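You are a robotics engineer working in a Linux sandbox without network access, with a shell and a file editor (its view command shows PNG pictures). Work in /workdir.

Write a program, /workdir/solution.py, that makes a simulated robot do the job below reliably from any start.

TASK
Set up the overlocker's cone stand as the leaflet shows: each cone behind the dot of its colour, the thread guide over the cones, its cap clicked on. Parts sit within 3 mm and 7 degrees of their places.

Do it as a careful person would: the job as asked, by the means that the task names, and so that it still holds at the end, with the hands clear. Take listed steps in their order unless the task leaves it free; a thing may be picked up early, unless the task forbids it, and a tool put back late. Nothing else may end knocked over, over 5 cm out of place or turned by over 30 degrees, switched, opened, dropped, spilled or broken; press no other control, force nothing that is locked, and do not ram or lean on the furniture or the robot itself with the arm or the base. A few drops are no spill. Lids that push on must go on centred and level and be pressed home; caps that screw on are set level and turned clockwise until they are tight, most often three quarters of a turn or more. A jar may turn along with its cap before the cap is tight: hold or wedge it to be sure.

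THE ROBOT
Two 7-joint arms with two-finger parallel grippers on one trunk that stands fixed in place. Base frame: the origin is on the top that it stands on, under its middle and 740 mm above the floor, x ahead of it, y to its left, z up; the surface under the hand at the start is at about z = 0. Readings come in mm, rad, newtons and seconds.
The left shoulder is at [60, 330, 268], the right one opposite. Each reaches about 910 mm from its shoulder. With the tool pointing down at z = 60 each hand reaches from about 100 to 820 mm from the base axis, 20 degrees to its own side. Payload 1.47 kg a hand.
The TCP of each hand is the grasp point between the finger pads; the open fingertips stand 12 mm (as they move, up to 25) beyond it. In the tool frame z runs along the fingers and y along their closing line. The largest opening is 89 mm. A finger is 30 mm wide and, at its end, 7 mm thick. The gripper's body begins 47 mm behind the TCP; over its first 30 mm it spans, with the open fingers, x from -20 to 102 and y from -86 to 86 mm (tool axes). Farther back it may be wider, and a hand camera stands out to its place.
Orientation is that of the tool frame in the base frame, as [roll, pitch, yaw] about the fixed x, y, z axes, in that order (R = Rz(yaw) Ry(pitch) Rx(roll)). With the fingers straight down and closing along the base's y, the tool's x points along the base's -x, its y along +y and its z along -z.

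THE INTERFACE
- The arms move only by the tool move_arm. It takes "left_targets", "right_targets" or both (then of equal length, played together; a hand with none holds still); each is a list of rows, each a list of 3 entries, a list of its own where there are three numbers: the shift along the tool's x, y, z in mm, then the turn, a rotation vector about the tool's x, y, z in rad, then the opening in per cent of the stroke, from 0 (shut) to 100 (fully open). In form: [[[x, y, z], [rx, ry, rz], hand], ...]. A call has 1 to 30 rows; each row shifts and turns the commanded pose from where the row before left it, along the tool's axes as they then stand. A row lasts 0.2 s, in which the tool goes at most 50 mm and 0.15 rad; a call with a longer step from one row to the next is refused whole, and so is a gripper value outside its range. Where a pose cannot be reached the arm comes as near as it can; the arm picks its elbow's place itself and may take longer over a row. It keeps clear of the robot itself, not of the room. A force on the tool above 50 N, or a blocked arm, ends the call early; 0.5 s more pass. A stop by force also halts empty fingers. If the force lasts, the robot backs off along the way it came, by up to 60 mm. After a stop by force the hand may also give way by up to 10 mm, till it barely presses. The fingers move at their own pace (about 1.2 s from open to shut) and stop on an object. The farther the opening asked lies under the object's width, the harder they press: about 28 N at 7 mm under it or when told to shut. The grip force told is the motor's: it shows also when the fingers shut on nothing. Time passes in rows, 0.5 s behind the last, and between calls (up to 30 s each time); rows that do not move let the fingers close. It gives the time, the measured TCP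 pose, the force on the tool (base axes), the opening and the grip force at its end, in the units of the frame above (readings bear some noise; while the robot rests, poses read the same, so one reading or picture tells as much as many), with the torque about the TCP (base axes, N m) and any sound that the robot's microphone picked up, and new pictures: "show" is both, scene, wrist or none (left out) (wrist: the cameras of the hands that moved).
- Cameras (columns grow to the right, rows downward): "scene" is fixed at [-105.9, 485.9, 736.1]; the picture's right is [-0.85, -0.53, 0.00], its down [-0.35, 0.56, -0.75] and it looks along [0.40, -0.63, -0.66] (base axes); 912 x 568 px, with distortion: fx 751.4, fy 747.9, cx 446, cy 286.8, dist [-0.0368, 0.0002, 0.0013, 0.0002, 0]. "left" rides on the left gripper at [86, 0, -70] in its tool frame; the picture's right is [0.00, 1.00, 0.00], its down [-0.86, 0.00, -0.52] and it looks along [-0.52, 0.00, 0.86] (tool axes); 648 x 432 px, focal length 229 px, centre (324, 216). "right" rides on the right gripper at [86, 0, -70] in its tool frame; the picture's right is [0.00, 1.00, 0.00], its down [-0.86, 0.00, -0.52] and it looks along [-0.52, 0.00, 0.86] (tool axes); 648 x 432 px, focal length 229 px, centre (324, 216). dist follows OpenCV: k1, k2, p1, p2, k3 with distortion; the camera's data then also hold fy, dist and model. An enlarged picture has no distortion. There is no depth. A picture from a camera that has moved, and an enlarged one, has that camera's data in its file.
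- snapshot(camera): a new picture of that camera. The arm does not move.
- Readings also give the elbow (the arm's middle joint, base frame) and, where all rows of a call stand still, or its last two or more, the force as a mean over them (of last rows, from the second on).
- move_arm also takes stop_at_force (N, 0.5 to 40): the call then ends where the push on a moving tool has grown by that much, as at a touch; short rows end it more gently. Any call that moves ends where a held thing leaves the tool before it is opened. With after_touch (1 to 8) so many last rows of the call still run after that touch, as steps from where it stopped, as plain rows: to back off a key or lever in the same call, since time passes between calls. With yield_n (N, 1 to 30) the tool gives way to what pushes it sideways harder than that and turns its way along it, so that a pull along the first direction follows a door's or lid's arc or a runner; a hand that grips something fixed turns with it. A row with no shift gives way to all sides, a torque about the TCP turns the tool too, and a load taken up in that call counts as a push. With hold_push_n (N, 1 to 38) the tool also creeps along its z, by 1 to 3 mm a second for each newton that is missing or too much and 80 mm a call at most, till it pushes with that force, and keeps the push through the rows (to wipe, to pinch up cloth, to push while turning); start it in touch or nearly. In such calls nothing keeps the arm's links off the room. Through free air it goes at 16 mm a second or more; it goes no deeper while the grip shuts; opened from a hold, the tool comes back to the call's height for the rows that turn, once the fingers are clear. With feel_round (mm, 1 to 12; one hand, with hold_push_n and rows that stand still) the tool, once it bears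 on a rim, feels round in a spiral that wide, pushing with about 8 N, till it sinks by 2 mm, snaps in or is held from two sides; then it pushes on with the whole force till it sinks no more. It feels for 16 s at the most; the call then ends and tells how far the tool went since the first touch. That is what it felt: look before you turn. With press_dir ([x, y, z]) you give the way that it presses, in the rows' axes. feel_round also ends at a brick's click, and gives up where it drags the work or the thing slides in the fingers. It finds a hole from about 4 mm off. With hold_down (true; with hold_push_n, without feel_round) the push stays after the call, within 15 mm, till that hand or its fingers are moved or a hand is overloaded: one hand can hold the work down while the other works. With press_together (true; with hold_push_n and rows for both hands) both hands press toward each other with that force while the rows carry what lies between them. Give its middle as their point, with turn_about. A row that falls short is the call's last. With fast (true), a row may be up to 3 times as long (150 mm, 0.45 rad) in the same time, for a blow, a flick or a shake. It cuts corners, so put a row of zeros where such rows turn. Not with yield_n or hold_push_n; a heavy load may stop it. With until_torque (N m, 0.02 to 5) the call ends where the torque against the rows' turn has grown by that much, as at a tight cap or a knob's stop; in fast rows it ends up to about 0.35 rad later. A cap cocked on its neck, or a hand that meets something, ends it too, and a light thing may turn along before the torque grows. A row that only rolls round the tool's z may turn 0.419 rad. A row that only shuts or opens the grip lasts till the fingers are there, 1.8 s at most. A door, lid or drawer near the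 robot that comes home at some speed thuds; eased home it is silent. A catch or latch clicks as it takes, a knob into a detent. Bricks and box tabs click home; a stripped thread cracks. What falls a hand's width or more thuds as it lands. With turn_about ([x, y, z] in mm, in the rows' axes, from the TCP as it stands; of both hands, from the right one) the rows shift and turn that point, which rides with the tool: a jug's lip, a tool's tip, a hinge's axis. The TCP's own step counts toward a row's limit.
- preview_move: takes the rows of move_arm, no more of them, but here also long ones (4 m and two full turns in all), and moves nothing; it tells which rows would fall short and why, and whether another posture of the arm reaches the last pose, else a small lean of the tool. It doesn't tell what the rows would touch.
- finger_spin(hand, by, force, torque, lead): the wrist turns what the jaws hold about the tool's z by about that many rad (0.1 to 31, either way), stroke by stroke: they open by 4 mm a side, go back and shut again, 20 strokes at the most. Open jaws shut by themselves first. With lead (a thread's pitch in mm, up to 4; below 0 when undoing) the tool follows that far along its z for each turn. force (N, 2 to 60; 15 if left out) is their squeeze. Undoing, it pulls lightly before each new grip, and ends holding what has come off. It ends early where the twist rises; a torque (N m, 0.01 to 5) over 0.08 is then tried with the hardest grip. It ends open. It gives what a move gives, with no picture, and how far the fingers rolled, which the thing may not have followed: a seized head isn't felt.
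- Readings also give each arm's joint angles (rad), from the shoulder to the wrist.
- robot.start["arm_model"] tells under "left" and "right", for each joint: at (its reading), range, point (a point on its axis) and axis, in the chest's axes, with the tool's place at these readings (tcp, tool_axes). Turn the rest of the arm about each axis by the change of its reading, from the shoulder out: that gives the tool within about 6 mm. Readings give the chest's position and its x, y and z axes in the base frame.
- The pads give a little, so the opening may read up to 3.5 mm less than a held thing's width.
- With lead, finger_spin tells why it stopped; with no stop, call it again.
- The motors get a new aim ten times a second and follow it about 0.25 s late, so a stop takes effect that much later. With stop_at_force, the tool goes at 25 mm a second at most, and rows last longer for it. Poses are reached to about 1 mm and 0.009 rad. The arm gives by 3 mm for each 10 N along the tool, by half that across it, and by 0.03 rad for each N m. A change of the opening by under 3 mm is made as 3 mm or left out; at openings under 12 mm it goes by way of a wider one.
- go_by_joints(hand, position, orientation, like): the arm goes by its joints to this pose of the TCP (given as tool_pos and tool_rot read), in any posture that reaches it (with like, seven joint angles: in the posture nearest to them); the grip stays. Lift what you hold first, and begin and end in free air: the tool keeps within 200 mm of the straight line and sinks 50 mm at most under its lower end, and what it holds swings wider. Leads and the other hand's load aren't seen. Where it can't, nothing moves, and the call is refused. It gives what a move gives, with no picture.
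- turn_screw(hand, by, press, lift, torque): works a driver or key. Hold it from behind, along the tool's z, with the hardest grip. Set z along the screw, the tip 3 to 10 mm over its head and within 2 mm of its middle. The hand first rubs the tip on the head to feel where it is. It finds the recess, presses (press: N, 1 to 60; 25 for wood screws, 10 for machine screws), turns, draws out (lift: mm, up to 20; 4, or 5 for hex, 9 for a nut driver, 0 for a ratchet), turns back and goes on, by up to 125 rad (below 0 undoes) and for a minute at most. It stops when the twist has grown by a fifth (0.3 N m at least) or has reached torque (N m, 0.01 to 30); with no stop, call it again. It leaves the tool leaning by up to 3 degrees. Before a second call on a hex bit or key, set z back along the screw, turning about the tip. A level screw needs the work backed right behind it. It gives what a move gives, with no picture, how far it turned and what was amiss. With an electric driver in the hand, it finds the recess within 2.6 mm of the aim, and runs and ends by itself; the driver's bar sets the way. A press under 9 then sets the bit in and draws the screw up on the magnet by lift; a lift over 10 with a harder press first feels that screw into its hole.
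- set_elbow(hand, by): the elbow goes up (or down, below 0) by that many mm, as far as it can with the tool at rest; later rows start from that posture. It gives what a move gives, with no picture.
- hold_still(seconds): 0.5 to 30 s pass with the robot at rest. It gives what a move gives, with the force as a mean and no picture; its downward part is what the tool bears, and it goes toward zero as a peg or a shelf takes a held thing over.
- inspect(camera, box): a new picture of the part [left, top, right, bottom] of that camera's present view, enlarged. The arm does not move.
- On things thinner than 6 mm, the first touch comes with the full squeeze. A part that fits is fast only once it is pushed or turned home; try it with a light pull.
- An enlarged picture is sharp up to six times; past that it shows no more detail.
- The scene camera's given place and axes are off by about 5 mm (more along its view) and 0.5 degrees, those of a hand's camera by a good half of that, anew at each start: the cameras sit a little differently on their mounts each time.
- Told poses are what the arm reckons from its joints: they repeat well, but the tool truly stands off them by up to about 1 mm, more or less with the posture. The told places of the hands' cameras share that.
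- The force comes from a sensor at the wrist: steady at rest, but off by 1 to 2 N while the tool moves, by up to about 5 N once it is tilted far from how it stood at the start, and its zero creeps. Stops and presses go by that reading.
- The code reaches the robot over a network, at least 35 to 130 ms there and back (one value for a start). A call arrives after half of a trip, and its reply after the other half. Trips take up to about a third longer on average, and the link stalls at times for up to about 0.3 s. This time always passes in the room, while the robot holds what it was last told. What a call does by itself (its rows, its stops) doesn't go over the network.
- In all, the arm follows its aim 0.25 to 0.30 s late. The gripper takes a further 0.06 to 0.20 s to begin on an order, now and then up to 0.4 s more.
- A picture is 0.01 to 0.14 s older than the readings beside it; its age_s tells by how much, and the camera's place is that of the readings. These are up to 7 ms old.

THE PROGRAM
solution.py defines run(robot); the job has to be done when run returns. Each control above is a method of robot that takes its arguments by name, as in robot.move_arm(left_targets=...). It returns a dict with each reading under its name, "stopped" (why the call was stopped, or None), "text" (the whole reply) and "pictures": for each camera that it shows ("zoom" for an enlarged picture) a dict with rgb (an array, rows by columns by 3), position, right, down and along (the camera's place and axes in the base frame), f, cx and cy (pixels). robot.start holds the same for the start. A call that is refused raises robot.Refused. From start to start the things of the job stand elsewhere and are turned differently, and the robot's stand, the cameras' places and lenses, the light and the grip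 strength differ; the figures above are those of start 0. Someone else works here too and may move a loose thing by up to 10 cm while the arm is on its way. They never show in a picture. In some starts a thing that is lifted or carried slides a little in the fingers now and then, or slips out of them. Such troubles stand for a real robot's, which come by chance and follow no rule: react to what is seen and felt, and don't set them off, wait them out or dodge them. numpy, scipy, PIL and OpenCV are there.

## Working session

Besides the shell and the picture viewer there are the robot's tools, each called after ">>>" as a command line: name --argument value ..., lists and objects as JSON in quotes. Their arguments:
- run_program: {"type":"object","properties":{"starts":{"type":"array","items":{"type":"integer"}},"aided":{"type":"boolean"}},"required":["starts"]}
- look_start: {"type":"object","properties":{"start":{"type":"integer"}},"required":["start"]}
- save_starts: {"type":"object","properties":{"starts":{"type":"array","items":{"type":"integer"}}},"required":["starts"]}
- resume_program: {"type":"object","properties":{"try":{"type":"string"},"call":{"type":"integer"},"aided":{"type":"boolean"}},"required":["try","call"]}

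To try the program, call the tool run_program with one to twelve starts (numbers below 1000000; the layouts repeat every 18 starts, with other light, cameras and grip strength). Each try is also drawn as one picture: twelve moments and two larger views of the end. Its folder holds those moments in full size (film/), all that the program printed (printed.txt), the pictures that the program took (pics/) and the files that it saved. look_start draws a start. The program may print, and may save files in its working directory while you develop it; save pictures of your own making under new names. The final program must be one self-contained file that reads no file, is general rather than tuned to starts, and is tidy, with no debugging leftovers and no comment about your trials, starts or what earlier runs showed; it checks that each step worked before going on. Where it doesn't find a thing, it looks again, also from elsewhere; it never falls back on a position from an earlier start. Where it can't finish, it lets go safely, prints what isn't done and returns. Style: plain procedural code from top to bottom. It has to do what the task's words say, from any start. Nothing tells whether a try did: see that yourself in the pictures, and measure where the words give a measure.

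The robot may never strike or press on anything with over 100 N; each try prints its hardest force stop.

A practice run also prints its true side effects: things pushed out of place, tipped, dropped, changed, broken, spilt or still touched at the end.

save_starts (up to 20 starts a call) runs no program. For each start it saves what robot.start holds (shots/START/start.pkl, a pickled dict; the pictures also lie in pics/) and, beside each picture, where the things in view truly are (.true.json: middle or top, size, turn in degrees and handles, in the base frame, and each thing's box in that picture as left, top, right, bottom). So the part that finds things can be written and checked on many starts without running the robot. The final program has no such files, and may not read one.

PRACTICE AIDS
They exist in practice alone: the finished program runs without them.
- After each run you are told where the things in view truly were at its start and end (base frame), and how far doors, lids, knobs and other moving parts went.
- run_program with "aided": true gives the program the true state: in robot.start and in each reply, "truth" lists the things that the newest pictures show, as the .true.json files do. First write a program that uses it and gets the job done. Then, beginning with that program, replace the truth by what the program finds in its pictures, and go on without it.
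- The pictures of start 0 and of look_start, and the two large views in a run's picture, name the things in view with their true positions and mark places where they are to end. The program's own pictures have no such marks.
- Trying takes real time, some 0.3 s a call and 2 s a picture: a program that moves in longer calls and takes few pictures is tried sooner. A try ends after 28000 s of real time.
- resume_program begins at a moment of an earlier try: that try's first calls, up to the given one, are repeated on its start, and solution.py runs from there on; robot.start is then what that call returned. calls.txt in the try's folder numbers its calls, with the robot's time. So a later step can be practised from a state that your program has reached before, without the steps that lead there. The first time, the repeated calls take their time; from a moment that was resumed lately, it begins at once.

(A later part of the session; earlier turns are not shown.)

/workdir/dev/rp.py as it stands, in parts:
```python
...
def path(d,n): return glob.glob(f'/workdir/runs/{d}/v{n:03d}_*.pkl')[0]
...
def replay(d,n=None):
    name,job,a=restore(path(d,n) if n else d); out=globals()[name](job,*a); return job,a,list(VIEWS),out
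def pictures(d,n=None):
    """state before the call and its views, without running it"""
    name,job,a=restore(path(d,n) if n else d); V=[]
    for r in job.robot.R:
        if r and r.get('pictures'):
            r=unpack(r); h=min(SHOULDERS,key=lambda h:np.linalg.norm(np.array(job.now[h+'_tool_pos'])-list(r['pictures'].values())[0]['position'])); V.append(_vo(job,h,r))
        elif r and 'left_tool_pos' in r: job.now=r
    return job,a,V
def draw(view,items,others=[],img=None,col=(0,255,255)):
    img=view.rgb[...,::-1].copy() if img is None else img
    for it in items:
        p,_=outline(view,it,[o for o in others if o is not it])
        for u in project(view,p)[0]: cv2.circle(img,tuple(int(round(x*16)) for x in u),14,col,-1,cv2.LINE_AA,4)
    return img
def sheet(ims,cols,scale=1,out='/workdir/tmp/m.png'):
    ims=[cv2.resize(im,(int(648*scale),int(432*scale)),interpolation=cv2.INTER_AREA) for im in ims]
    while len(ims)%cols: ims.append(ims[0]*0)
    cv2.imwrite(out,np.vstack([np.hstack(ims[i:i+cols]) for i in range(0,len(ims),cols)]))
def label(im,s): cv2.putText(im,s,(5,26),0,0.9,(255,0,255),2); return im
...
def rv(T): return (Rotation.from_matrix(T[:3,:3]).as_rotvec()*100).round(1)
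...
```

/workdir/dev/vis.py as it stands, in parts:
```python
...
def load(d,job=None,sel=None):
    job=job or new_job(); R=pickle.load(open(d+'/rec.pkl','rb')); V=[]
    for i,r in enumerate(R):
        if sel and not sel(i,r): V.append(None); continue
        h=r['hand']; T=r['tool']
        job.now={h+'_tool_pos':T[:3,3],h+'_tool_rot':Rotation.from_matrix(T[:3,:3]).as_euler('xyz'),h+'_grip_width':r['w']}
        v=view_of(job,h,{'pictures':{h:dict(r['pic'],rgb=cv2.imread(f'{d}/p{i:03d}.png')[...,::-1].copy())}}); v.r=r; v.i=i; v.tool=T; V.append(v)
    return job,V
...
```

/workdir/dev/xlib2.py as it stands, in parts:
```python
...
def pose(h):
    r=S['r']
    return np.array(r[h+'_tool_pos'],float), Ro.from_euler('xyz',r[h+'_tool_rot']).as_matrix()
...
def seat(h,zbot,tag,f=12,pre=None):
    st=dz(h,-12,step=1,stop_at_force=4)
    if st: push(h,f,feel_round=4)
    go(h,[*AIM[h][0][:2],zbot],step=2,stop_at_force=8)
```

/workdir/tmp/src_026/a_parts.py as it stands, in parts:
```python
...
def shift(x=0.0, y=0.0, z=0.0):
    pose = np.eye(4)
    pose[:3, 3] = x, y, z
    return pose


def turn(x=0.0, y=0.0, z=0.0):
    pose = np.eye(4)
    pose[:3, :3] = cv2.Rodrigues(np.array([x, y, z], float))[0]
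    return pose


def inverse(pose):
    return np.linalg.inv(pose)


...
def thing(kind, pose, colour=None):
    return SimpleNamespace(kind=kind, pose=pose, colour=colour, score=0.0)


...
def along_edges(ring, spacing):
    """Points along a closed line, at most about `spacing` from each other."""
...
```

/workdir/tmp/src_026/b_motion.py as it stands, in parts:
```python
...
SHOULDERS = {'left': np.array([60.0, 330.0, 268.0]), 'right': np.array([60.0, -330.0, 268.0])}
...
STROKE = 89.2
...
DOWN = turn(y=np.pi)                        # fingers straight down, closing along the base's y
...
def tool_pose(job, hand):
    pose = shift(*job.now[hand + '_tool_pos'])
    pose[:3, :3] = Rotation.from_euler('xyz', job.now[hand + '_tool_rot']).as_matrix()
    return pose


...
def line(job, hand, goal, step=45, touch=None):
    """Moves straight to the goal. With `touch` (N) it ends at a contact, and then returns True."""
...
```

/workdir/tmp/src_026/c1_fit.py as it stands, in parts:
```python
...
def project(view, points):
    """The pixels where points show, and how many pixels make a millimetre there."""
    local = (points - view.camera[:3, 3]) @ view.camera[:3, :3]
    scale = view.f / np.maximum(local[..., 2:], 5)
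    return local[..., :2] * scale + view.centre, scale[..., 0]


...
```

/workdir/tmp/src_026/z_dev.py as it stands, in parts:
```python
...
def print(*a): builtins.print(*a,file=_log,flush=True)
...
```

View /workdir/runs/027_start75/film.png

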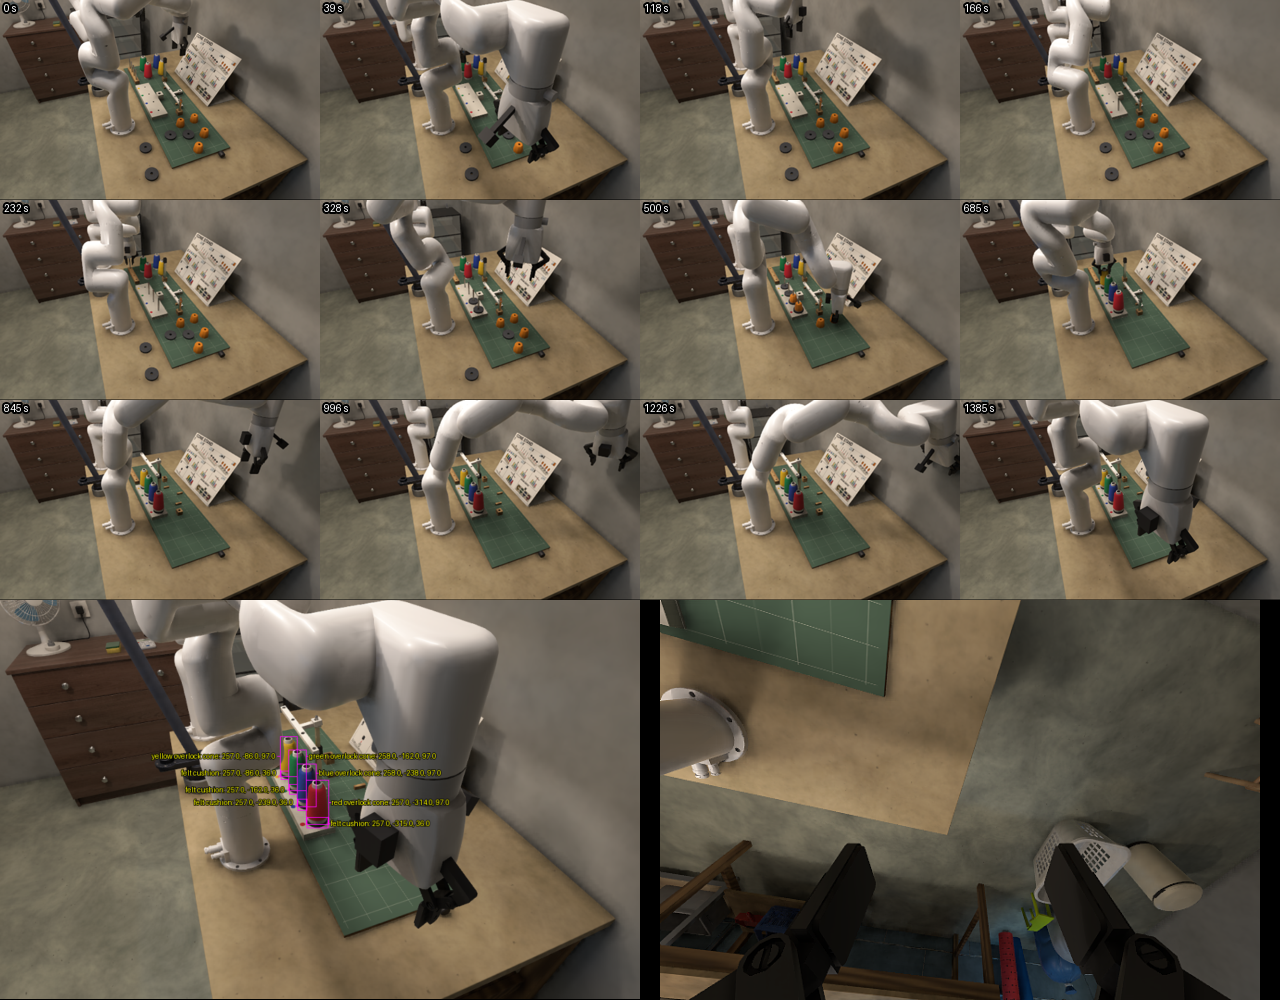

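```bash
cd /workdir && export OMP_NUM_THREADS=1 OPENBLAS_NUM_THREADS=1 && cat > dev/t1.py <<'EOF'
exec(open('/workdir/dev/rp.py').read())
job,a,V=pictures('027_start75',113)
print(job.table.reshape(-1,2).round().tolist())
caps=[i for i in job.things if i.kind=='cap']
ims=[draw(V[0],caps+[thing('cap',shift(753,-603,0))])]
job2,a,V2=pictures('027_start75',114)
ims+=[draw(v,caps+[thing('cap',shift(753,-603,0))]) for v in V2[::3]]
for im,v in zip(ims,[V[0]]+V2[::3]):
    P=np.c_[along_edges(np.c_[job.table.reshape(-1,2),np.zeros(len(job.table))],10)]
    for u in project(v,P)[0]: cv2.circle(im,tuple(int(np.clip(x,-1e4,1e4)) for x in u),1,(0,0,255),-1)
sheet(ims,2,1.1)
r=pickle.load(open(path('027_start75',113),'rb')); print([ (t['name'],t['centre']) for t in r['replies'][0]['truth']])
EOF
python3 dev/t1.py
```

```text
[[741.0, -622.0], [738.0, 170.0], [735.0, 338.0], [726.0, 389.0], [556.0, 431.0], [111.0, 432.0], [-60.0, 326.0], [-63.0, 293.0], [-66.0, -508.0], [-66.0, -511.0], [-63.0, -787.0], [-60.0, -790.0], [480.0, -796.0], [519.0, -796.0], [573.0, -793.0], [738.0, -655.0]]
[('spool pin', [257.0, -86.0, 63.0]), ('felt cushion', [257.0, -239.0, 36.0]), ('cone holder', [257.0, -86.0, 60.0]), ('yellow overlock cone', [257.0, -86.0, 97.0]), ('spool pin', [257.0, -162.0, 63.0]), ('felt cushion', [257.0, -315.0, 36.0]), ('cone holder', [258.0, -239.0, 60.0]), ('green overlock cone', [258.0, -162.0, 97.0]), ('spool pin', [257.0, -238.0, 63.0]), ('felt cushion', [257.0, -162.0, 36.0]), ('cone holder', [258.0, -162.0, 60.0]), ('blue overlock cone', [258.0, -238.0, 97.0]), ('spool pin', [257.0, -314.0, 63.0]), ('felt cushion', [257.0, -86.0, 36.0]), ('cone holder', [257.0, -315.0, 60.0]), ('red overlock cone', [257.0, -314.0, 97.0])]
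```

View /workdir/tmp/m.png

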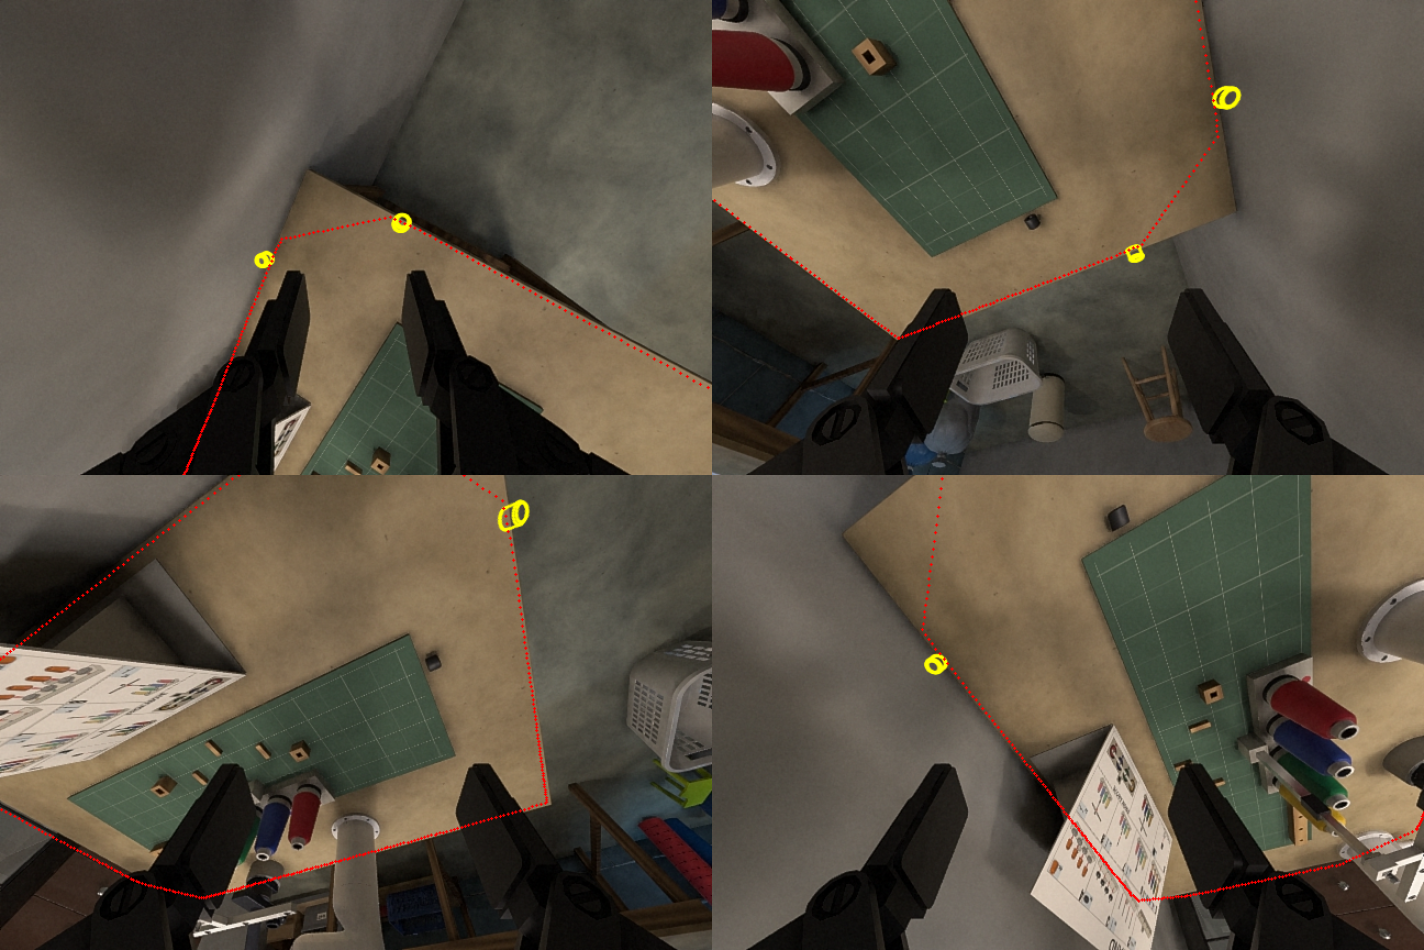

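```bash
cd /workdir && export OMP_NUM_THREADS=1 OPENBLAS_NUM_THREADS=1 && cat > dev/t2.py <<'EOF'
exec(open('/workdir/dev/rp.py').read())
d=sys.argv[1]; ims=[]
for n in map(int,sys.argv[2:]):
    job,a,V,out=replay(d,n); name=path(d,n).split('/')[-1]
    plan=a[0]; v=V[0]
    held=thing(plan.item.kind,tool_pose(job,plan.hand)@inverse(plan.grip))
    im=cv2.resize(v.rgb[...,::-1],None,fx=1,fy=1)
    im=draw(v,[held],[],im,(0,255,255))
    if 'seat' in name: im=draw(v,[i for i in job.built if i.kind!='mat'],job.built[1:]+[held],im,(0,0,255))
    ims.append(label(im,name[:-4]))
    print(name,v.f,held.pose[:3,3],rv(held.pose),job.seat[:3,3],rv(job.seat),tool_pose(job,plan.hand)[:3,3],rv(tool_pose(job,plan.hand)@DOWN))
sheet(ims,2,1.2)
EOF
python3 dev/t2.py 027_start76 96 97 105 106; diff <(grep -A1 "mast':" tmp/src_025/a_parts.py) <(grep -A1 "mast':" src/a_parts.py); grep -o 'BUILT.*' runs/027_*/log.txt | cut -c1-330
```

```text
v096_measure_grip.pkl 504.4 [ 307.6 -200.4  109. ] [ -0.8   2.1 313.8] [ 306.3 -200.7   17.6] [-1.2  0.3 -0.3] [ 306.8 -197.9  270.9] [  0.3   2.  313.9]
v097_measure_seat.pkl 1373.0 [ 307.6 -200.4  109. ] [ -0.8   2.1 313.8] [ 306.2 -200.4   17.6] [-1.2  0.3  0.1] [ 306.8 -197.9  270.9] [  0.3   2.  313.9]
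v105_measure_grip.pkl 623.1 [ 304.7 -200.6  226.6] [  1.8   0.3 314.1] [ 306.6 -201.3  155.6] [-0.9  0.1 -0. ] [ 306.8 -199.8  344.7] [  0.    0.7 314.1]
v106_measure_seat.pkl 1373.0 [ 304.7 -200.6  226.6] [  1.8   0.3 314.1] [ 307.  -200.3  155.6] [-0.2  0.2 -0.5] [ 306.8 -199.8  344.7] [  0.    0.7 314.1]
6c6
<     'thick mast': SimpleNamespace(height=165, sides=4, tips=137, width=18, waist=78, girth=14,
---
>     'thick mast': SimpleNamespace(height=165, sides=4, tips=137, width=18, waist=78, girth=14, widest=20.5,
8c8
<     'thin mast': SimpleNamespace(height=114, sides=4, tips=92, width=10, waist=33, girth=14,
---
>     'thin mast': SimpleNamespace(height=114, sides=4, tips=92, width=10, waist=33, girth=14, widest=12.5,
11,14c11,16
<             'thick mast': 'plate', 'thin mast': 'thick mast', 'guide': 'thin mast', 'cap': 'guide'}
< FOOT = {'pin': 4, 'felt': 18, 'holder': 28, 'cone': 28,         # how high over the foot of what it rests on
<         'thick mast': 8.3, 'thin mast': 138, 'guide': 89, 'cap': 14}
< 
---
> COMES_IN = {'pin': 'rack', 'thick mast': 'tall block', 'thin mast': 'low block', 'guide': 'rests'}
> RESTS_ON = {'pin': 'plate', 'felt': 'pin', 'holder': 'pin', 'cone': 'plate',
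>             'thick mast': 'plate', 'thin mast': 'thick mast', 'guide': 'thin mast', 'cap': 'thin mast'}
> FOOT = {'pin': 4, 'felt': 18, 'holder': 28, 'cone': 32,         # how high over the foot of what it rests on
>         'thick mast': 8.3, 'thin mast': 138, 'guide': 89, 'cap': 103}
> SAG = np.array([-6, 0, 0, 0, -0.1, 0])      # how the guide's weight leans it within the play of the masts
runs/027_start74/log.txt:BUILT mat(332,-48,4) s0.52 plate(250,-49,20) s0.50 rack(233,247,20) s0.47 tall block(407,116,24) s0.49 low block(357,-202,21) s0.49 rests(437,-49,15) s0.00 ('red', 'blue', 'green', 'yellow') {'left': array([-4.3, -2.8, -4.7]), 'right': array([ 2.3, -0.4,  1.4])}
runs/027_start75/log.txt:BUILT mat(332,-84,4) s0.49 plate(250,-200,20) s0.54 rack(232,96,19) s0.52 tall block(406,-34,24) s0.45 low block(357,-355,21) s0.60 rests(437,-200,15) s0.00 ('red', 'blue', 'green', 'yellow') {'left': array([0.5, 0.7, 2.1]), 'right': array([ 0. , -1.3,  8.5])}
runs/027_start76/log.txt:BUILT mat(331,-198,5) s0.63 plate(249,-200,21) s0.53 rack(231,96,20) s0.49 tall block(406,-35,24) s0.47 low block(356,-355,21) s0.62 rests(436,-199,15) s0.00 ('red', 'blue', 'green', 'yellow') {'left': array([-0.7, -1.2,  8.3]), 'right': array([ 1.1, -5. , -3.3])}
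runs/027_start77/log.txt:BUILT mat(332,-200,4) s0.59 plate(250,-201,20) s0.58 rack(232,96,19) s0.54 tall block(407,-35,24) s0.48 low block(357,-356,21) s0.63 rests(437,-200,14) s0.00 ('red', 'blue', 'green', 'yellow') {'left': array([-4. , -1.8, -5. ]), 'right': array([ 0.6, -0.1,  0.4])}
runs/027_start78/log.txt:BUILT mat(332,0,4) s0.56 plate(250,-1,20) s0.48 rack(232,294,19) s0.49 tall block(407,163,23) s0.53 low block(357,-156,21) s0.47 rests(437,-1,15) s0.00 ('red', 'blue', 'green', 'yellow') {'left': array([ 0.8, -2. , -1.7]), 'right': array([1.3, 0.9, 4.9])}
runs/027_start79/log.txt:BUILT mat(331,-196,4) s0.49 plate(249,-200,20) s0.48 rack(231,96,19) s0.52 tall block(406,-34,23) s0.46 low block(355,-355,20) s0.59 rests(436,-200,13) s0.00 ('red', 'blue', 'green', 'yellow') {'left': array([-2. ,  5.6,  2.6]), 'right': array([-1.5,  3.1,  3.2])}
runs/027_start80/log.txt:BUILT mat(333,-201,5) s0.42 plate(250,-200,20) s0.45 rack(232,94,20) s0.55 tall block(407,-36,24) s0.52 low block(356,-355,21) s0.51 rests(439,-200,15) s0.00 ('red', 'blue', 'green', 'yellow') {'left': array([ 0.5, -2.2,  1.3]), 'right': array([ 0.2, -1.1, -0.2])}
runs/027_start83/log.txt:BUILT mat(332,102,5) s0.56 plate(250,100,20) s0.63 rack(233,396,20) s0.44 tall block(407,265,24) s0.51 low block(357,-54,22) s0.50 rests(438,100,15) s0.00 ('red', 'blue', 'green', 'yellow') {'left': array([ 0.3,  2. , -1. ]), 'right': array([ 0.3, -2.4,  0.8])}
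```

View /workdir/tmp/m.png

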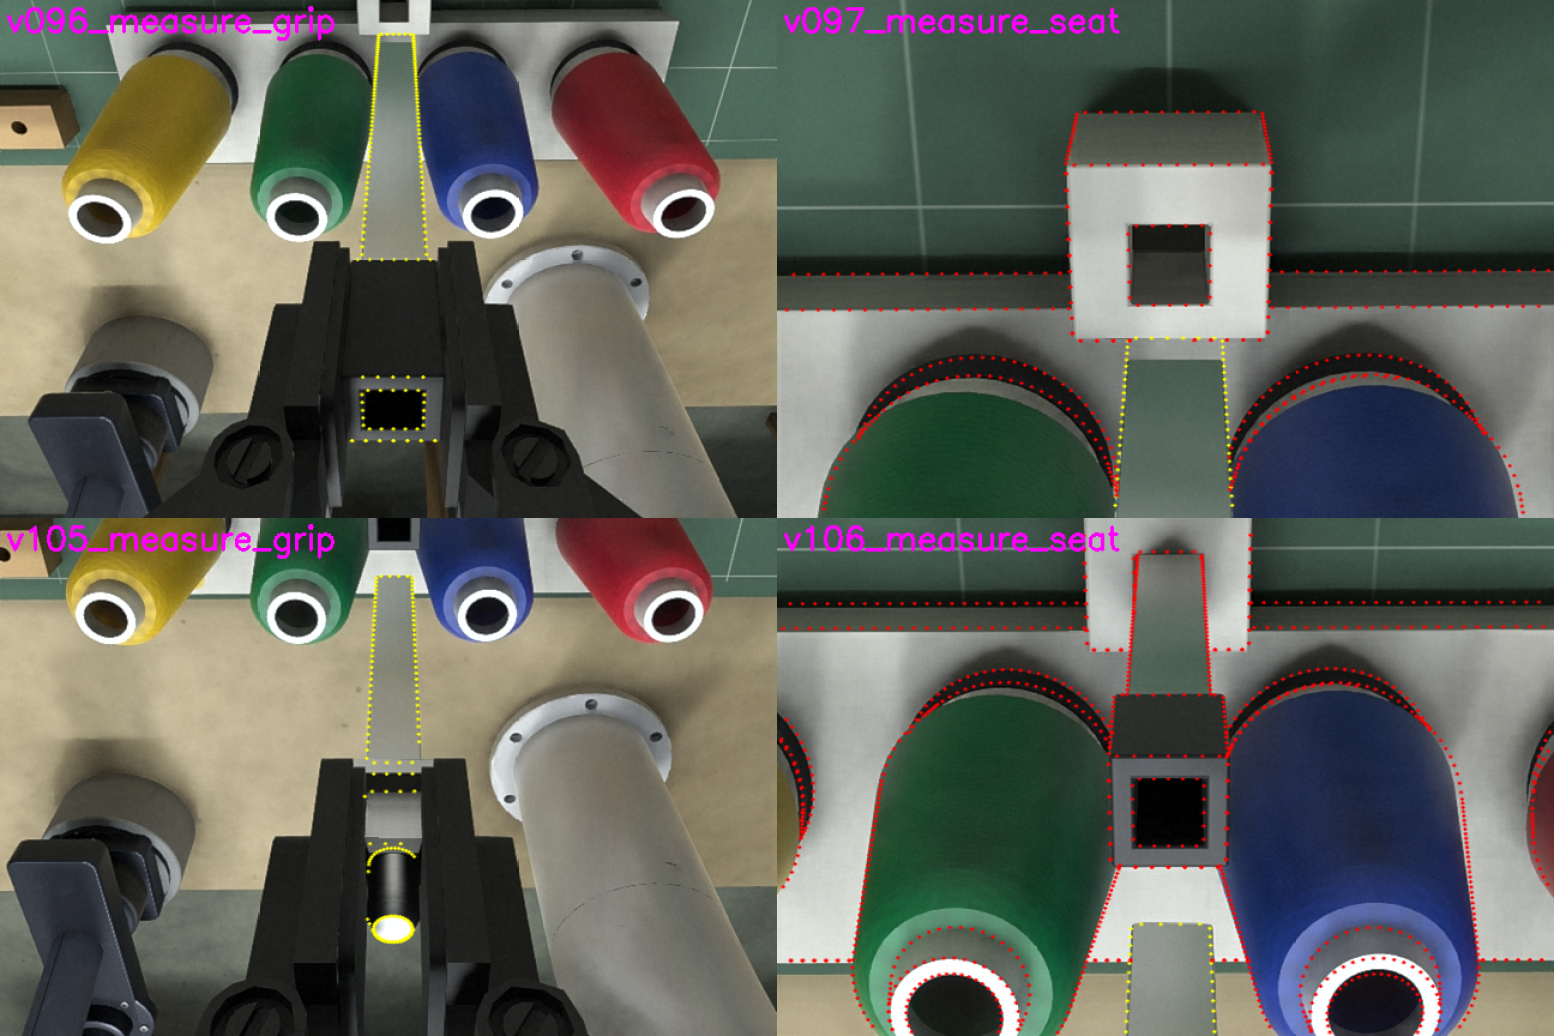

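```bash
cd /workdir && cat dev/shape.py | head -60; ls runs/020_start3 | head -30; ls runs/020_start3/pics | head -5;  grep -n 'thin mast' runs/027_start76/log.txt | head -3; sed -n '560,580p' runs/027_start76/calls.txt | cut -c1-150
```

```text
"""shape.py KIND : coordinate descent on shape numbers over recorded close views"""
exec(open('/workdir/dev/rp.py').read())
import re
kind=sys.argv[1]
P={'thin mast':(dict(a=10,f0=85,f1=89,fw=18,s=102,r=4,c=112,rt=2.65),lambda a,f0,f1,fw,s,r,c,rt:[(block(a,a,0,f0),[]),(block(fw,fw,f0,f1),[oblong(fw,fw,f1)]),(block(a,a,f1,s),[oblong(a,a,s)]),(turned((r,s),(r,c),(rt,114)),[disc(rt,114)])]),
'thick mast':(dict(a=14,c=135,w=18,h=10.6),lambda a,c,w,h:[(block(a,a,0,c),[]),(block(w,w,c,165),[oblong(w,w,165),oblong(h,h,165)])]),
'guide':(dict(bw=14,b0=2,b1=10,bx=-50,aw=13,w=22,z0=0,h=10.6),lambda bw,b0,b1,bx,aw,w,z0,h:[(block(bw,248,b0,b1,bx),[oblong(bw,248,b1,bx)]),(block(32,aw,b0,b1,-27),[]),(block(w,w,z0,14),[oblong(w,w,14),oblong(h,h,14)])]),
'plate':(dict(x0=-50,x1=36,L=304,dr=7,dx=-40,hr=4.3,s1=67.5,sw=35,sh=40,h=14.6),lambda x0,x1,L,dr,dx,hr,s1,sw,sh,h:[(block(x1-x0,L,0,22,(x0+x1)/2),[oblong(x1-x0,L,22,(x0+x1)/2)]+[disc(r,22,x,y) for r,x in((hr,0),(dr,dx)) for y in SLOTS]),(block(s1-x1,sw,0,sh,(s1+x1)/2),[oblong(s1-x1,sw,sh,(s1+x1)/2),oblong(h,h,sh,50)])]),
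'cap':(dict(r=11.8,c=17.5,rt=9.7),lambda r,c,rt:[(turned((r,0),(r,c),(rt,20)),[disc(r,0),disc(4.2,0),disc(r,c),disc(rt,20)])]),
'felt':(dict(r=26.9,rt=26,h=5.9,c=9),lambda r,rt,h,c:[(turned((rt,0),(r,10-c),(r,c),(rt,10)),[disc(rt,10),disc(h,10)])]),
'holder':(dict(r0=21,r1=16.9,c=33.6,rt=13,h=4.45),lambda r0,r1,c,rt,h:[(turned((r0,0),(r1,c),(rt,38)),[disc(r0,0),disc(6.5,0),disc(rt,38),disc(h,38)])]),
}
p,build=P[kind]
def setshape(p):
    SHAPES[kind]=build(**p); CORNERS[kind]=np.vstack([r for rings,_ in SHAPES[kind] for r in rings])
    BODIES[kind]=[np.unique(ConvexHull(np.vstack([ring[::1+len(ring)//40] for ring in rings])).equations.round(4),axis=0) for rings,_ in SHAPES[kind]]
D=[]
for d in ('025_start63','025_start65','025_start69','025_start72','025_start66','025_start68'):
    L=open(f'/workdir/runs/{d}/log.txt').read()
    if kind=='plate':
        ns=[int(x) for x in re.findall(r'v(\d+) measure_seat',L)]
        for n in ns[0:8:3]+ns[-7:-2]:
            job,a,V,out=replay(d,n)
            if a[0].item.kind in('pin','felt','thick mast'): D.append((V,job.plate.pose,beside(job,job.plate)+[thing(a[0].item.kind,tool_pose(job,a[0].hand)@inverse(a[0].grip))]))
    else:
        for n in [int(x) for x in re.findall(r'v(\d+) (?:measure_loose|sits) \[\d+s\] '+kind+r'\([-\d,]*\) s0.[6-9]',L)][:3]:
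            job,a,V,out=replay(d,n); it=a[1]
            if 'loose' in path(d,n): it.pose=shift(z=(21 if kind=='guide' else 9 if it.pose[2,3]>4 else 0)-it.pose[2,3])@it.pose; fit(V,it,[],it.pose,(3,3,.1,.02,.02,.05),(8,8,0))
            D.append((V,it.pose,[o for o in beside(job,it) if not (o.kind==kind and apart(o.pose,it.pose)<10)]))
def score(p):
    setshape(p); return np.mean([fit(V,thing(kind,pose),O,pose,(1,1,.3,.005,.005,.01)) for V,pose,O in D])
best=score(p); print(kind,len(D),'%.3f'%best,flush=True)
for step in (1.5,0.6,0.25):
    for k in p:
        for sg in (1,-1):
            n=0
            while n<4:
                q=dict(p); q[k]=round(p[k]+sg*step,2)
                try: s=score(q)
                except Exception: break
                if s<=best+0.0007: break
                p,best,n=q,s,n+1
            if n: break
print('%.3f'%best,p)
calls.txt
film
film.png
log.txt
p000.png
p001.png
p002.png
p003.png
p004.png
p005.png
p006.png
p007.png
p008.png
p009.png
p010.png
p011.png
p012.png
p013.png
p014.png
p015.png
p016.png
p017.png
p018.png
p019.png
p020.png
p021.png
p022.png
p023.png
p024.png
p025.png
000_left.json
000_left.png
000_right.json
000_right.png
000_scene.json
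36:  v001 get_bearings [58s] +cone/r(321,45,63) s0.54 +cone/b(421,145,62) s0.62 +cone/g(322,144,63) s0.53 +cone/y(421,45,62) s0.54 +holder(328,-437,33) s0.75 +holder(405,-437,33) s0.64 +holder(369,-597,33) s0.62 +holder(483,-616,29) L0.33 s0.62 +guide(386,-199,26) s0.65 +felt(250,-528,15) s0.64 +felt(234,-442,16) s0.63 +felt(345,-510,14) s0.62 +felt(109,-511,5) s0.62 +thick mast(406,-35,77) s0.54 +thin mast(356,-355,52) s0.48 +pin(232,171,60) s0.53 +pin(232,119,59) s0.49 +pin(231,17,60) s0.48 +pin(231,69,59) s0.48 +cap(442,-564,21) s0.53 BUILT mat(331,-198,5) s0.63 plate(249,-200,21) s0.53 rack(231,96,20) s0.49 tall block(406,-35,24) s0.47 low block(356,-355,21) s0.62 rests(436,-199,15) s0.00 ('red', 'blue', 'green', 'yellow') {'left': array([-0.7, -1.2,  8.3]), 'right': array([ 1.1, -5. , -3.3])}
508:== thin mast 0 real 1376 cpu 73
509: take thin mast(356,-355,52) s0.48 right cost 3 flip False put toollean 0.01 pitch -0.00
560 787.9 s inspect
561 788.9 s move_arm
562 790.9 s move_arm
563 792.6 s move_arm
564 794.0 s hold_still
565 795.8 s move_arm
566 795.9 s preview_move
567 797.6 s move_arm
568 799.1 s go_by_joints
569 799.9 s move_arm
570 800.0 s inspect
571 800.3 s inspect
572 801.3 s move_arm
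573 803.5 s move_arm
574 804.5 s move_arm
575 806.0 s move_arm
576 807.1 s move_arm
577 808.6 s move_arm
578 809.7 s move_arm
579 811.1 s move_arm
580 812.2 s move_arm
```

```bash
cd /workdir && cat > dev/exp_probe.py <<'EOF'


def run(robot):
    job = SimpleNamespace(robot=robot, now=robot.start, heard='', held=None, opening={'right':0,'left':STROKE})
    job.aim = {hand: tool_pose(job, hand) for hand in SHOULDERS}
    np.set_printoptions(precision=1,suppress=True)
    hand='right'; T=tool_pose(job,hand); T[:3,:3]=(turn(z=np.pi)@DOWN)[:3,:3]
    sc=robot.snapshot(camera='scene')['pictures']['scene']
    def shot(p,name):
        d=np.array(p)-sc['position']; u=np.array([d@sc['right'],d@sc['down']])/(d@sc['along'])*sc['f']+[sc['cx'],sc['cy']]
        r=robot.inspect(camera='scene',box=[int(u[0]-76),int(u[1]-47),int(u[0]+76),int(u[1]+47)]); cv2.imwrite(name,r['pictures']['zoom']['rgb'][...,::-1])
    shot([306,-200,225],'foot.png')
    for dx,dy in [(308,-199.5),(307,-199.5),(306,-199.5),(305,-199.5),(309,-199.5),(310,-199.5),(307,-200.5),(307,-198.5),(306,-200.5),(306,-198.5)]:
        T[:3,3]=dx,dy,312; line(job,hand,T.copy())
        T[2,3]=303; line(job,hand,T.copy(),3); a=tool_pose(job,hand)[:3,3]
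        r=robot.inspect(camera='right',box=[270,160,378,232]); cv2.imwrite('h%d_%d.png'%(dx,-dy),r['pictures']['zoom']['rgb'][...,::-1])
        T[2,3]=288; t=line(job,hand,T.copy(),1.5,touch=3)
        print(dx,dy,a,t,tool_pose(job,hand)[:3,3],job.now['right_contact_force'])
        line(job,hand,shift(z=15)@job.aim[hand])
EOF
cat src/a_parts.py src/b_motion.py dev/exp_probe.py > solution.py
```

```text
(no output)
```

>>> resume_program --try "027_start76" --call 569

```text
start 76: the program ran to its end; ended at 852 s after 52 calls; force stops 0; side effects: cs rod is still touched; picture: runs/028_start76/film.png
truly, at the start (base frame, mm): spool pin middle [232.0, 173.0, 59.0], turned -90.0 degrees; felt cushion middle [235.0, -445.0, 14.0], turned 105.0 degrees; cone holder middle [329.0, -436.0, 28.0], turned 113.0 degrees; yellow overlock cone middle [422.0, 45.0, 65.0], turned -90.0 degrees; spool pin middle [232.0, 121.0, 59.0], turned -90.0 degrees; felt cushion middle [109.0, -513.0, 5.0], turned -170.0 degrees; cone holder middle [371.0, -597.0, 28.0], turned -26.0 degrees; green overlock cone middle [322.0, 145.0, 65.0], turned -90.0 degrees; spool pin middle [232.0, 69.0, 59.0], turned -90.0 degrees; felt cushion middle [251.0, -528.0, 14.0], turned -153.0 degrees; cone holder middle [406.0, -438.0, 28.0], turned -163.0 degrees; blue overlock cone middle [422.0, 145.0, 65.0], turned -90.0 degrees; spool pin middle [232.0, 17.0, 59.0], turned -90.0 degrees; felt cushion middle [346.0, -510.0, 14.0], turned 15.0 degrees; cone holder middle [484.0, -617.0, 25.0], turned -88.0 degrees; red overlock cone middle [322.0, 45.0, 65.0], turned -90.0 degrees
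truly, at the end (base frame, mm): spool pin middle [257.0, -86.0, 63.0], turned -89.0 degrees; felt cushion middle [257.0, -238.0, 36.0], turned 85.0 degrees; yellow overlock cone middle [258.0, -85.0, 97.0], turned -90.0 degrees; spool pin middle [257.0, -162.0, 63.0], turned -106.0 degrees; felt cushion middle [256.0, -314.0, 36.0], turned -68.0 degrees; green overlock cone middle [257.0, -161.0, 97.0], turned -120.0 degrees; spool pin middle [257.0, -238.0, 63.0], turned -115.0 degrees; felt cushion middle [257.0, -162.0, 36.0], turned -19.0 degrees; blue overlock cone middle [257.0, -237.0, 97.0], turned -130.0 degrees; spool pin middle [257.0, -314.0, 63.0], turned -116.0 degrees; felt cushion middle [257.0, -86.0, 36.0], turned 34.0 degrees; red overlock cone middle [256.0, -312.0, 97.0], turned -138.0 degrees; thick mast middle [307.0, -125.0, 40.0], turned -90.0 degrees; thin mast middle [306.0, -198.0, 241.0], turned -90.0 degrees; thread guide middle [414.0, -200.0, 28.0], turned -90.0 degrees; mast cap middle [443.0, -564.0, 19.0], turned 89.0 degrees
308 -199.5 [ 307.9 -198.9  303.4] False [ 307.9 -199.6  287.2] [0.3, 0.5, -0.6]
307 -199.5 [ 307.2 -199.4  303.1] False [ 307.1 -199.4  287.5] [0.4, 0.2, -1.4]
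306 -199.5 [ 305.7 -198.9  302.9] False [ 305.8 -199.7  287.6] [0.0, 0.0, -0.5]
305 -199.5 [ 305.2 -199.7  302.2] False [ 305.4 -199.5  286.6] [0.0, 0.1, -0.3]
309 -199.5 [ 309.2 -199.8  302.2] False [ 309.1 -199.4  286.9] [0.5, -0.2, -0.9]
310 -199.5 [ 310.5 -199.3  302.2] False [ 310.5 -199.7  286.5] [0.2, 0.6, -1.0]
307 -200.5 [ 307.2 -200.7  301.7] False [ 307.1 -200.6  286.3] [0.3, 0.0, -0.6]
307 -198.5 [ 306.9 -198.2  301.3] False [ 306.7 -198.7  285.6] [0.2, 0.0, -0.8]
306 -200.5 [ 306.3 -200.2  301.6] False [ 306.1 -200.8  286.3] [0.4, 0.1, -0.6]
306 -198.5 [ 306.  -198.   301.2] False [ 305.6 -198.2  285.5] [0.7, -0.2, -0.7]
```

View /workdir/runs/028_start76/foot.png

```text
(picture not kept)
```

```bash
cd /workdir && awk '/== cap/,0' runs/027_start79/log.txt | cut -c1-200 | grep -v ' J \[' | head -110; grep -o '+cap([^B]*' runs/027_*/log.txt | grep -v start75 | head -30 | cut -c1-100
```

```text
== cap 0 real 1554 cpu 91
 take cap(563,-798,16) L0.35 s0.44 right cost 77 flip False stop [ 431.9 -521.6    7.8] L0.0 toollean 0.49 pitch 0.80
  v120 look_again [0s] -cap(563,-798,16) L0.35 s0.44
   #695 928s r m [ 249.2 -659.4  358.8] F [-0.2 -0.3  0. ] w 88.8 0.1    
   #700 931s r m [ 435.7 -386.5  358.3] F [-0.4 -0.3  0. ] w 88.8 0.0    
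   #705 934s r m [338.2 -70.7 358.8] F [-0.4 -0.3  0.1] w 88.8 0.0    
   #715 951s l m [383.8 131.3 358. ] F [0.1 0.2 0.2] w 88.8 0.0    
   #720 956s l m [417.3 459.8 358.5] F [ 0.4 -0.1  0.3] w 88.8 0.2    
  v121 survey [21s] +cap(426,-647,13) s0.37
 take cap(426,-647,13) s0.37 right cost 10 flip False put toollean 0.00 pitch -0.00
  v122 look_again [0s] 
   #728 984s r m [ 425.9 -647.1   95.8] F [-0.3 -0.4  0.1] w 42.1 0.0    
  v123 measure_loose [2s] cap(427,-648,13) s0.49 d [ 1.4 -0.7  0. ] r [ 0.2 -0.1 -0. ] True
   #730 987s r m [ 428.  -648.6   57.9] F [-0.3 -0.3  0.1] w 42.1 0.0    
   #731 989s r m [ 427.5 -648.1   32.8] F [-0.8 -0.2  1.4] w 42.1 0.1 [6]  stopped in row 6 (right hand): touch; the  
   #732 990s r m [ 427.6 -648.3   33.2] F [ 0.4 -0.1  1.2] w 24.0 25.9    
   #734 994s r m [ 427.3 -648.1   61.5] F [-0.4 -0.3  0. ] w 24.0 25.5 [12]   
   #736 996s r m [ 426.4 -647.3  352.6] F [-0.5 -0.2 -0.4] w 24.0 26.2    
   #738 999s r m [ 301.9 -199.2  333.3] F [-0.3 -0.1  0.2] w 24.0 26.6    
  v124 measure_grip [0s] d [-1.6  0.  -5.4] r [0.  0.6 0. ] s0.60
  v125 measure_seat [0s] d [-2.4  0.3 -0. ] r [1.1 1.5 0. ] s['0.64']
   #741 1000s r m [ 302.4 -201.   310.7] F [-0.4 -0.3  0. ] w 24.0 26.2    
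   #742 1002s r m [ 302.5 -200.4  301.9] F [-0.4 -0.2  0.9] w 24.0 25.9 [5]  stopped in row 8 (right hand): touch; the  
   #743 1020s r m [ 304.  -198.9  301.5] F [-0.5 -0.2  8.5] w 24.0 25.9 [9, 4]   {'the right tool went since the first touch': [0.6, 0.8, -0.1]}
   #744 1021s r m [ 302.9 -198.6  322.3] F [-0.2 -0.3 -0.2] w 24.0 26.2    
   #745 1021s r m [ 302.5 -201.1  338.4] F [-0.4 -0.4  0. ] w 24.0 25.9    
  v126 measure_grip [0s] d [-1.6 -0.1  1.6] r [ 0.  -0.5 -0. ] s0.61
  v127 measure_seat [0s] d [-2.7 -0.1 -0. ] r [-0.1 -1.2  0. ] s['0.63']
   #748 1023s r m [ 300.2 -202.3  308.7] F [-0.4 -0.4  0.1] w 24.0 25.5    
   #749 1025s r m [ 300.8 -201.2  301.7] F [-0.4 -0.5  1.4] w 24.0 25.7 [5]  stopped in row 9 (right hand): touch; the  
   #750 1043s r m [ 300.9 -200.9  301.2] F [-0.4 -0.1  7.5] w 24.0 25.7 [9, 4]   {'the right tool went since the first touch': [0.2, 0.5, -0.1]}
   #751 1043s r m [ 300.4 -201.   322.4] F [-0.4 -0.2  0.1] w 24.0 25.7    
cap 1: it does not go into its seat
   #753 1044s r m [ 300.5 -200.7  357.3] F [-0.3 -0.4 -0.1] w 24.0 26.1    
   #755 1047s r m [ 298.4 -203.6  337.2] F [-0.3 -0.5  0.2] w 24.0 26.1    
  v128 measure_grip [0s] d [ 0.9  0.2 -0.7] r [-0.  -0.1  0. ] s0.59
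  v129 measure_seat [0s] d [ 0.4 -0.9 -0. ] r [-0.7  1.4 -0.1] s['0.58']
   #758 1048s r m [ 299.2 -202.9  310.5] F [-0.3 -0.3  0. ] w 24.0 25.5    
   #759 1050s r m [ 299.9 -202.2  301.8] F [-0.5 -0.3  1.4] w 24.0 25.6 [5]  stopped in row 8 (right hand): touch; the  
   #760 1068s r m [ 301.3 -204.2  301.1] F [-0.5 -0.2  8.5] w 24.0 25.4 [9, 4]   {'the right tool went since the first touch': [1.0, -1.3, -0.3]}
   #761 1069s r m [ 299.8 -203.9  322.4] F [-0.2 -0.3  0.1] w 24.0 25.9    
   #762 1069s r m [ 299.6 -202.1  337.4] F [-0.1 -0.5  0. ] w 24.0 26.4    
  v130 measure_grip [0s] d [-0.2  0.   0.4] r [ 0.  -0.2 -0. ] s0.59
  v131 measure_seat [0s] d [ 0.  -0.7 -0. ] r [-0.1 -0.4  0. ] s['0.57']
   #765 1071s r m [ 300.  -203.2  309.1] F [-0.2 -0.5  0.2] w 24.0 26.2    
   #766 1073s r m [ 300.4 -202.9  301.7] F [-0.5 -0.3  0.9] w 24.0 25.6 [5]  stopped in row 9 (right hand): touch; the  
   #767 1090s r m [ 302.4 -203.   301.2] F [-0.5 -0.2  8.8] w 24.0 26.1 [9, 4]   {'the right tool went since the first touch': [1.3, -0.3, -0.2]}
   #768 1091s r m [ 300.3 -203.2  322.4] F [-0.3 -0.3 -0.1] w 24.0 26.1    
cap 1: it does not go into its seat
   #770 1092s r m [ 301.3 -203.5  357.5] F [-0.3 -0.3  0. ] w 24.0 26.3    
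   #772 1095s r m [ 296.8 -203.4  337.2] F [-0.4 -0.5  0.1] w 24.0 26.1    
  v132 measure_grip [0s] d [ 1.  -0.1 -0.9] r [ 0.   0.6 -0. ] s0.64
  v133 measure_seat [0s] d [ 0.9  0.5 -0. ] r [-2.  -1.8  0. ] s['0.60']
   #775 1096s r m [ 297.8 -200.5  310.7] F [-0.2 -0.1  0.2] w 24.0 26.0    
   #776 1099s r m [ 298.2 -200.3  301.6] F [-0.3 -0.5  1.3] w 24.0 25.7 [5]  stopped in row 8 (right hand): touch; the  
   #777 1116s r m [ 299.3 -199.4  301. ] F [-0.3 -0.4  8.7] w 24.0 26.0 [9, 4]   {'the right tool went since the first touch': [0.8, 1.5, -0.2]}
   #778 1117s r m [ 298.6 -200.4  322.3] F [-0.4 -0.5 -0.2] w 24.0 26.0    
   #779 1118s r m [ 296.4 -199.   338.2] F [-0.3 -0.3 -0.2] w 24.0 25.9    
  v134 measure_grip [0s] d [0.1 0.  0.6] r [-0.   0.4 -0. ] s0.62
  v135 measure_seat [0s] d [ 0.2  0.8 -0. ] r [-0.5 -1.2  0.1] s['0.66']
   #782 1119s r m [ 296.1 -199.4  309.4] F [-0.4 -0.2 -0.1] w 24.0 26.0    
   #783 1122s r m [ 297.8 -198.6  301.5] F [-0.4 -0.4  1.2] w 24.0 26.2 [5]  stopped in row 8 (right hand): touch; the  
   #784 1139s r m [ 299.  -199.9  301.1] F [-0.3 -0.3  8.6] w 24.0 26.0 [9, 4]   {'the right tool went since the first touch': [0.9, -0.9, -0.1]}
   #785 1140s r m [ 298.6 -200.1  322.2] F [-0.2 -0.3 -0.3] w 23.5 25.3    
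cap 1: it does not go into its seat
   #787 1140s r m [ 298.7 -200.   358.1] F [-0.4 -0.2  0.1] w 23.5 25.8    
   #789 1146s r m [ 426.6 -647.9   84.9] F [-0.3 -0.1 -0.2] w 24.0 25.5    
  v136 measure_grip [0s] d [-0.6 -0.1  0.4] r [ 0.   0.9 -0. ] s0.61
   #791 1147s r m [ 425.7 -647.3   69.7] F [ 0.   0.2 -0.2] w 24.0 25.9    
   #792 1151s r m [ 425.6 -647.4   34.2] F [-0.5 -0.1  0.4] w 23.5 25.9 [3]  stopped in row 13 (right hand): touch; the 
   #793 1152s r m [ 425.6 -647.4   34.2] F [-0.4 -0.2  0. ] w 42.1 0.1    
   #795 1154s r m [ 425.2 -646.8  348.8] F [-0.5 -0.3 -0.5] w 42.1 0.1    
 take cap(427,-648,13) s0.00 right cost 3 flip False put toollean 0.00 pitch -0.00
  v137 look_again [0s] 
   #799 1158s r m [ 427.6 -647.4   95.2] F [-0.3 -0.4 -0.5] w 42.1 0.0    
  v138 measure_loose [1s] cap(427,-651,14) L0.11 s0.48 d [0.1 3.1 1.3] r [ -3.6 -10.3  -0. ] True
   #801 1160s r m [ 431.3 -654.6   58.5] F [-0.2 -0.1 -0.2] w 42.1 0.1    
   #802 1162s r m [ 429.5 -652.3   31.1] F [-0.4 -0.4  0. ] w 42.1 0.2 [6]   
   #803 1164s r m [ 429.5 -652.4   31.2] F [-0.4 -0.2  0. ] w 27.5 25.6    
cap 1: the fingers did not close on it as they should
   #805 1166s r m [ 429.5 -652.4   31.2] F [-0.4 -0.3  0.1] w 30.0 0.1    
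   #807 1169s r m [ 429.8 -652.7  348. ] F [-0.3 -0.1 -0.7] w 30.0 0.1    
   #808 1170s r m [ 429.7 -653.   348.4] F [-0.4 -0.2 -0.1] w 88.8 0.3    
  v139 look_around [0s] 
 take cap(427,-651,14) L0.11 s0.48 right cost 4 flip False put toollean 0.11 pitch -0.00
  v140 look_again [0s] 
   #824 1182s r m [ 428.7 -653.3   96.5] F [-0.2 -0.4  0. ] w 41.6 0.0    
  v141 measure_loose [1s] cap(425,-650,12) L1.53 s0.58 d [-9.6 -1.2 11.5] r [  1.  163.5   7.4] True
   #827 1185s r m [ 428.3 -652.8  348.8] F [-0.3 -0.1 -0.5] w 41.6 0.1    
 take cap(425,-650,12) L1.53 s0.58 right cost 146 flip False stop [ 398.2 -566.7   20.2] L1.6 toollean 0.32 pitch -1.85
  v142 look_again [0s] 
   #831 1196s r m [ 428.4 -651.   101.9] F [-0.6 -0.2  0. ] w 41.6 0.1    
  v143 measure_loose [0s] cap(424,-650,12) L1.59 s0.58 d [-0.3  0.9  0.6] r [0.9 5.4 0.2] True
   #833 1198s r m [ 434.8 -654.    62.5] F [-0.5 -0.3 -0.5] w 41.6 0.2    
   #834 1200s r m [ 427.8 -651.5   36. ] F [-1.   0.1  1. ] w 41.6 0.8 [4]  stopped in row 11 (right hand): touch; the 
cap 1: the fingers met something on the way down
   #835 1201s r m [ 428.1 -651.5   36. ] F [-0.8 -0.2  0.5] w 41.6 0.1    
   #837 1204s r m [ 426.6 -652.   347.6] F [-0.5 -0.2 -0.7] w 41.6 0.0    
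   #838 1205s r m [ 426.9 -651.9  348. ] F [-0.6 -0.2 -0.3] w 88.8 0.1    
  v144 look_around [0s] 
 take cap(424,-650,12) L1.59 s0.58 right cost 194 flip False stop [ 398.2 -566.7   20.2] L1.6 toollean 0.26 pitch -1.85
  v145 look_again [0s] 
   #854 1226s r m [ 426.4 -651.2  101.9] F [-0.6 -0.2 -0.2] w 41.6 0.1    
  v146 measure_loose [0s] cap(424,-650,12) L1.59 s0.58 d [-0.  -0.1 -0. ] r [ 0.4  0.2 -0. ] True
   #856 1228s r m [ 434.3 -653.7   62.3] F [-0.3 -0.1 -0.4] w 41.6 0.1    
   #857 1230s r m [ 427.5 -651.4   35.9] F [-1.   0.2  1. ] w 41.6 0.6 [4]  stopped in row 11 (right hand): touch; the 
cap 1: the fingers met something on the way down
   #858 1231s r m [ 427.7 -651.5   35.9] F [-0.9  0.1  0.6] w 41.6 0.6    
   #860 1234s r m [ 428.4 -650.3  347.4] F [-0.4 -0.2 -0.6] w 41.6 0.1    
   #861 1235s r m [ 428.6 -650.2  347.9] F [-0.4 -0.3 -0.3] w 88.8 0.0    
runs/027_start74/log.txt:+cap(425,-440,19) s0.48 
runs/027_start76/log.txt:+cap(442,-564,21) s0.53 
runs/027_start77/log.txt:+cap(416,-569,21) s0.54 
runs/027_start78/log.txt:+cap(423,-430,19) s0.45 
runs/027_start79/log.txt:+cap(563,-798,16) L0.35 s0.44 
runs/027_start79/log.txt:+cap(426,-647,13) s0.37
runs/027_start80/log.txt:+cap(568,-793,17) L0.52 s0.57 
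runs/027_start80/log.txt:+cap(280,-199,42) L1.57 s0.56
runs/027_start80/log.txt:+cap(411,-596,23) s0.61
runs/027_start83/log.txt:+cap(405,-342,17) L0.48 s0.51 
```

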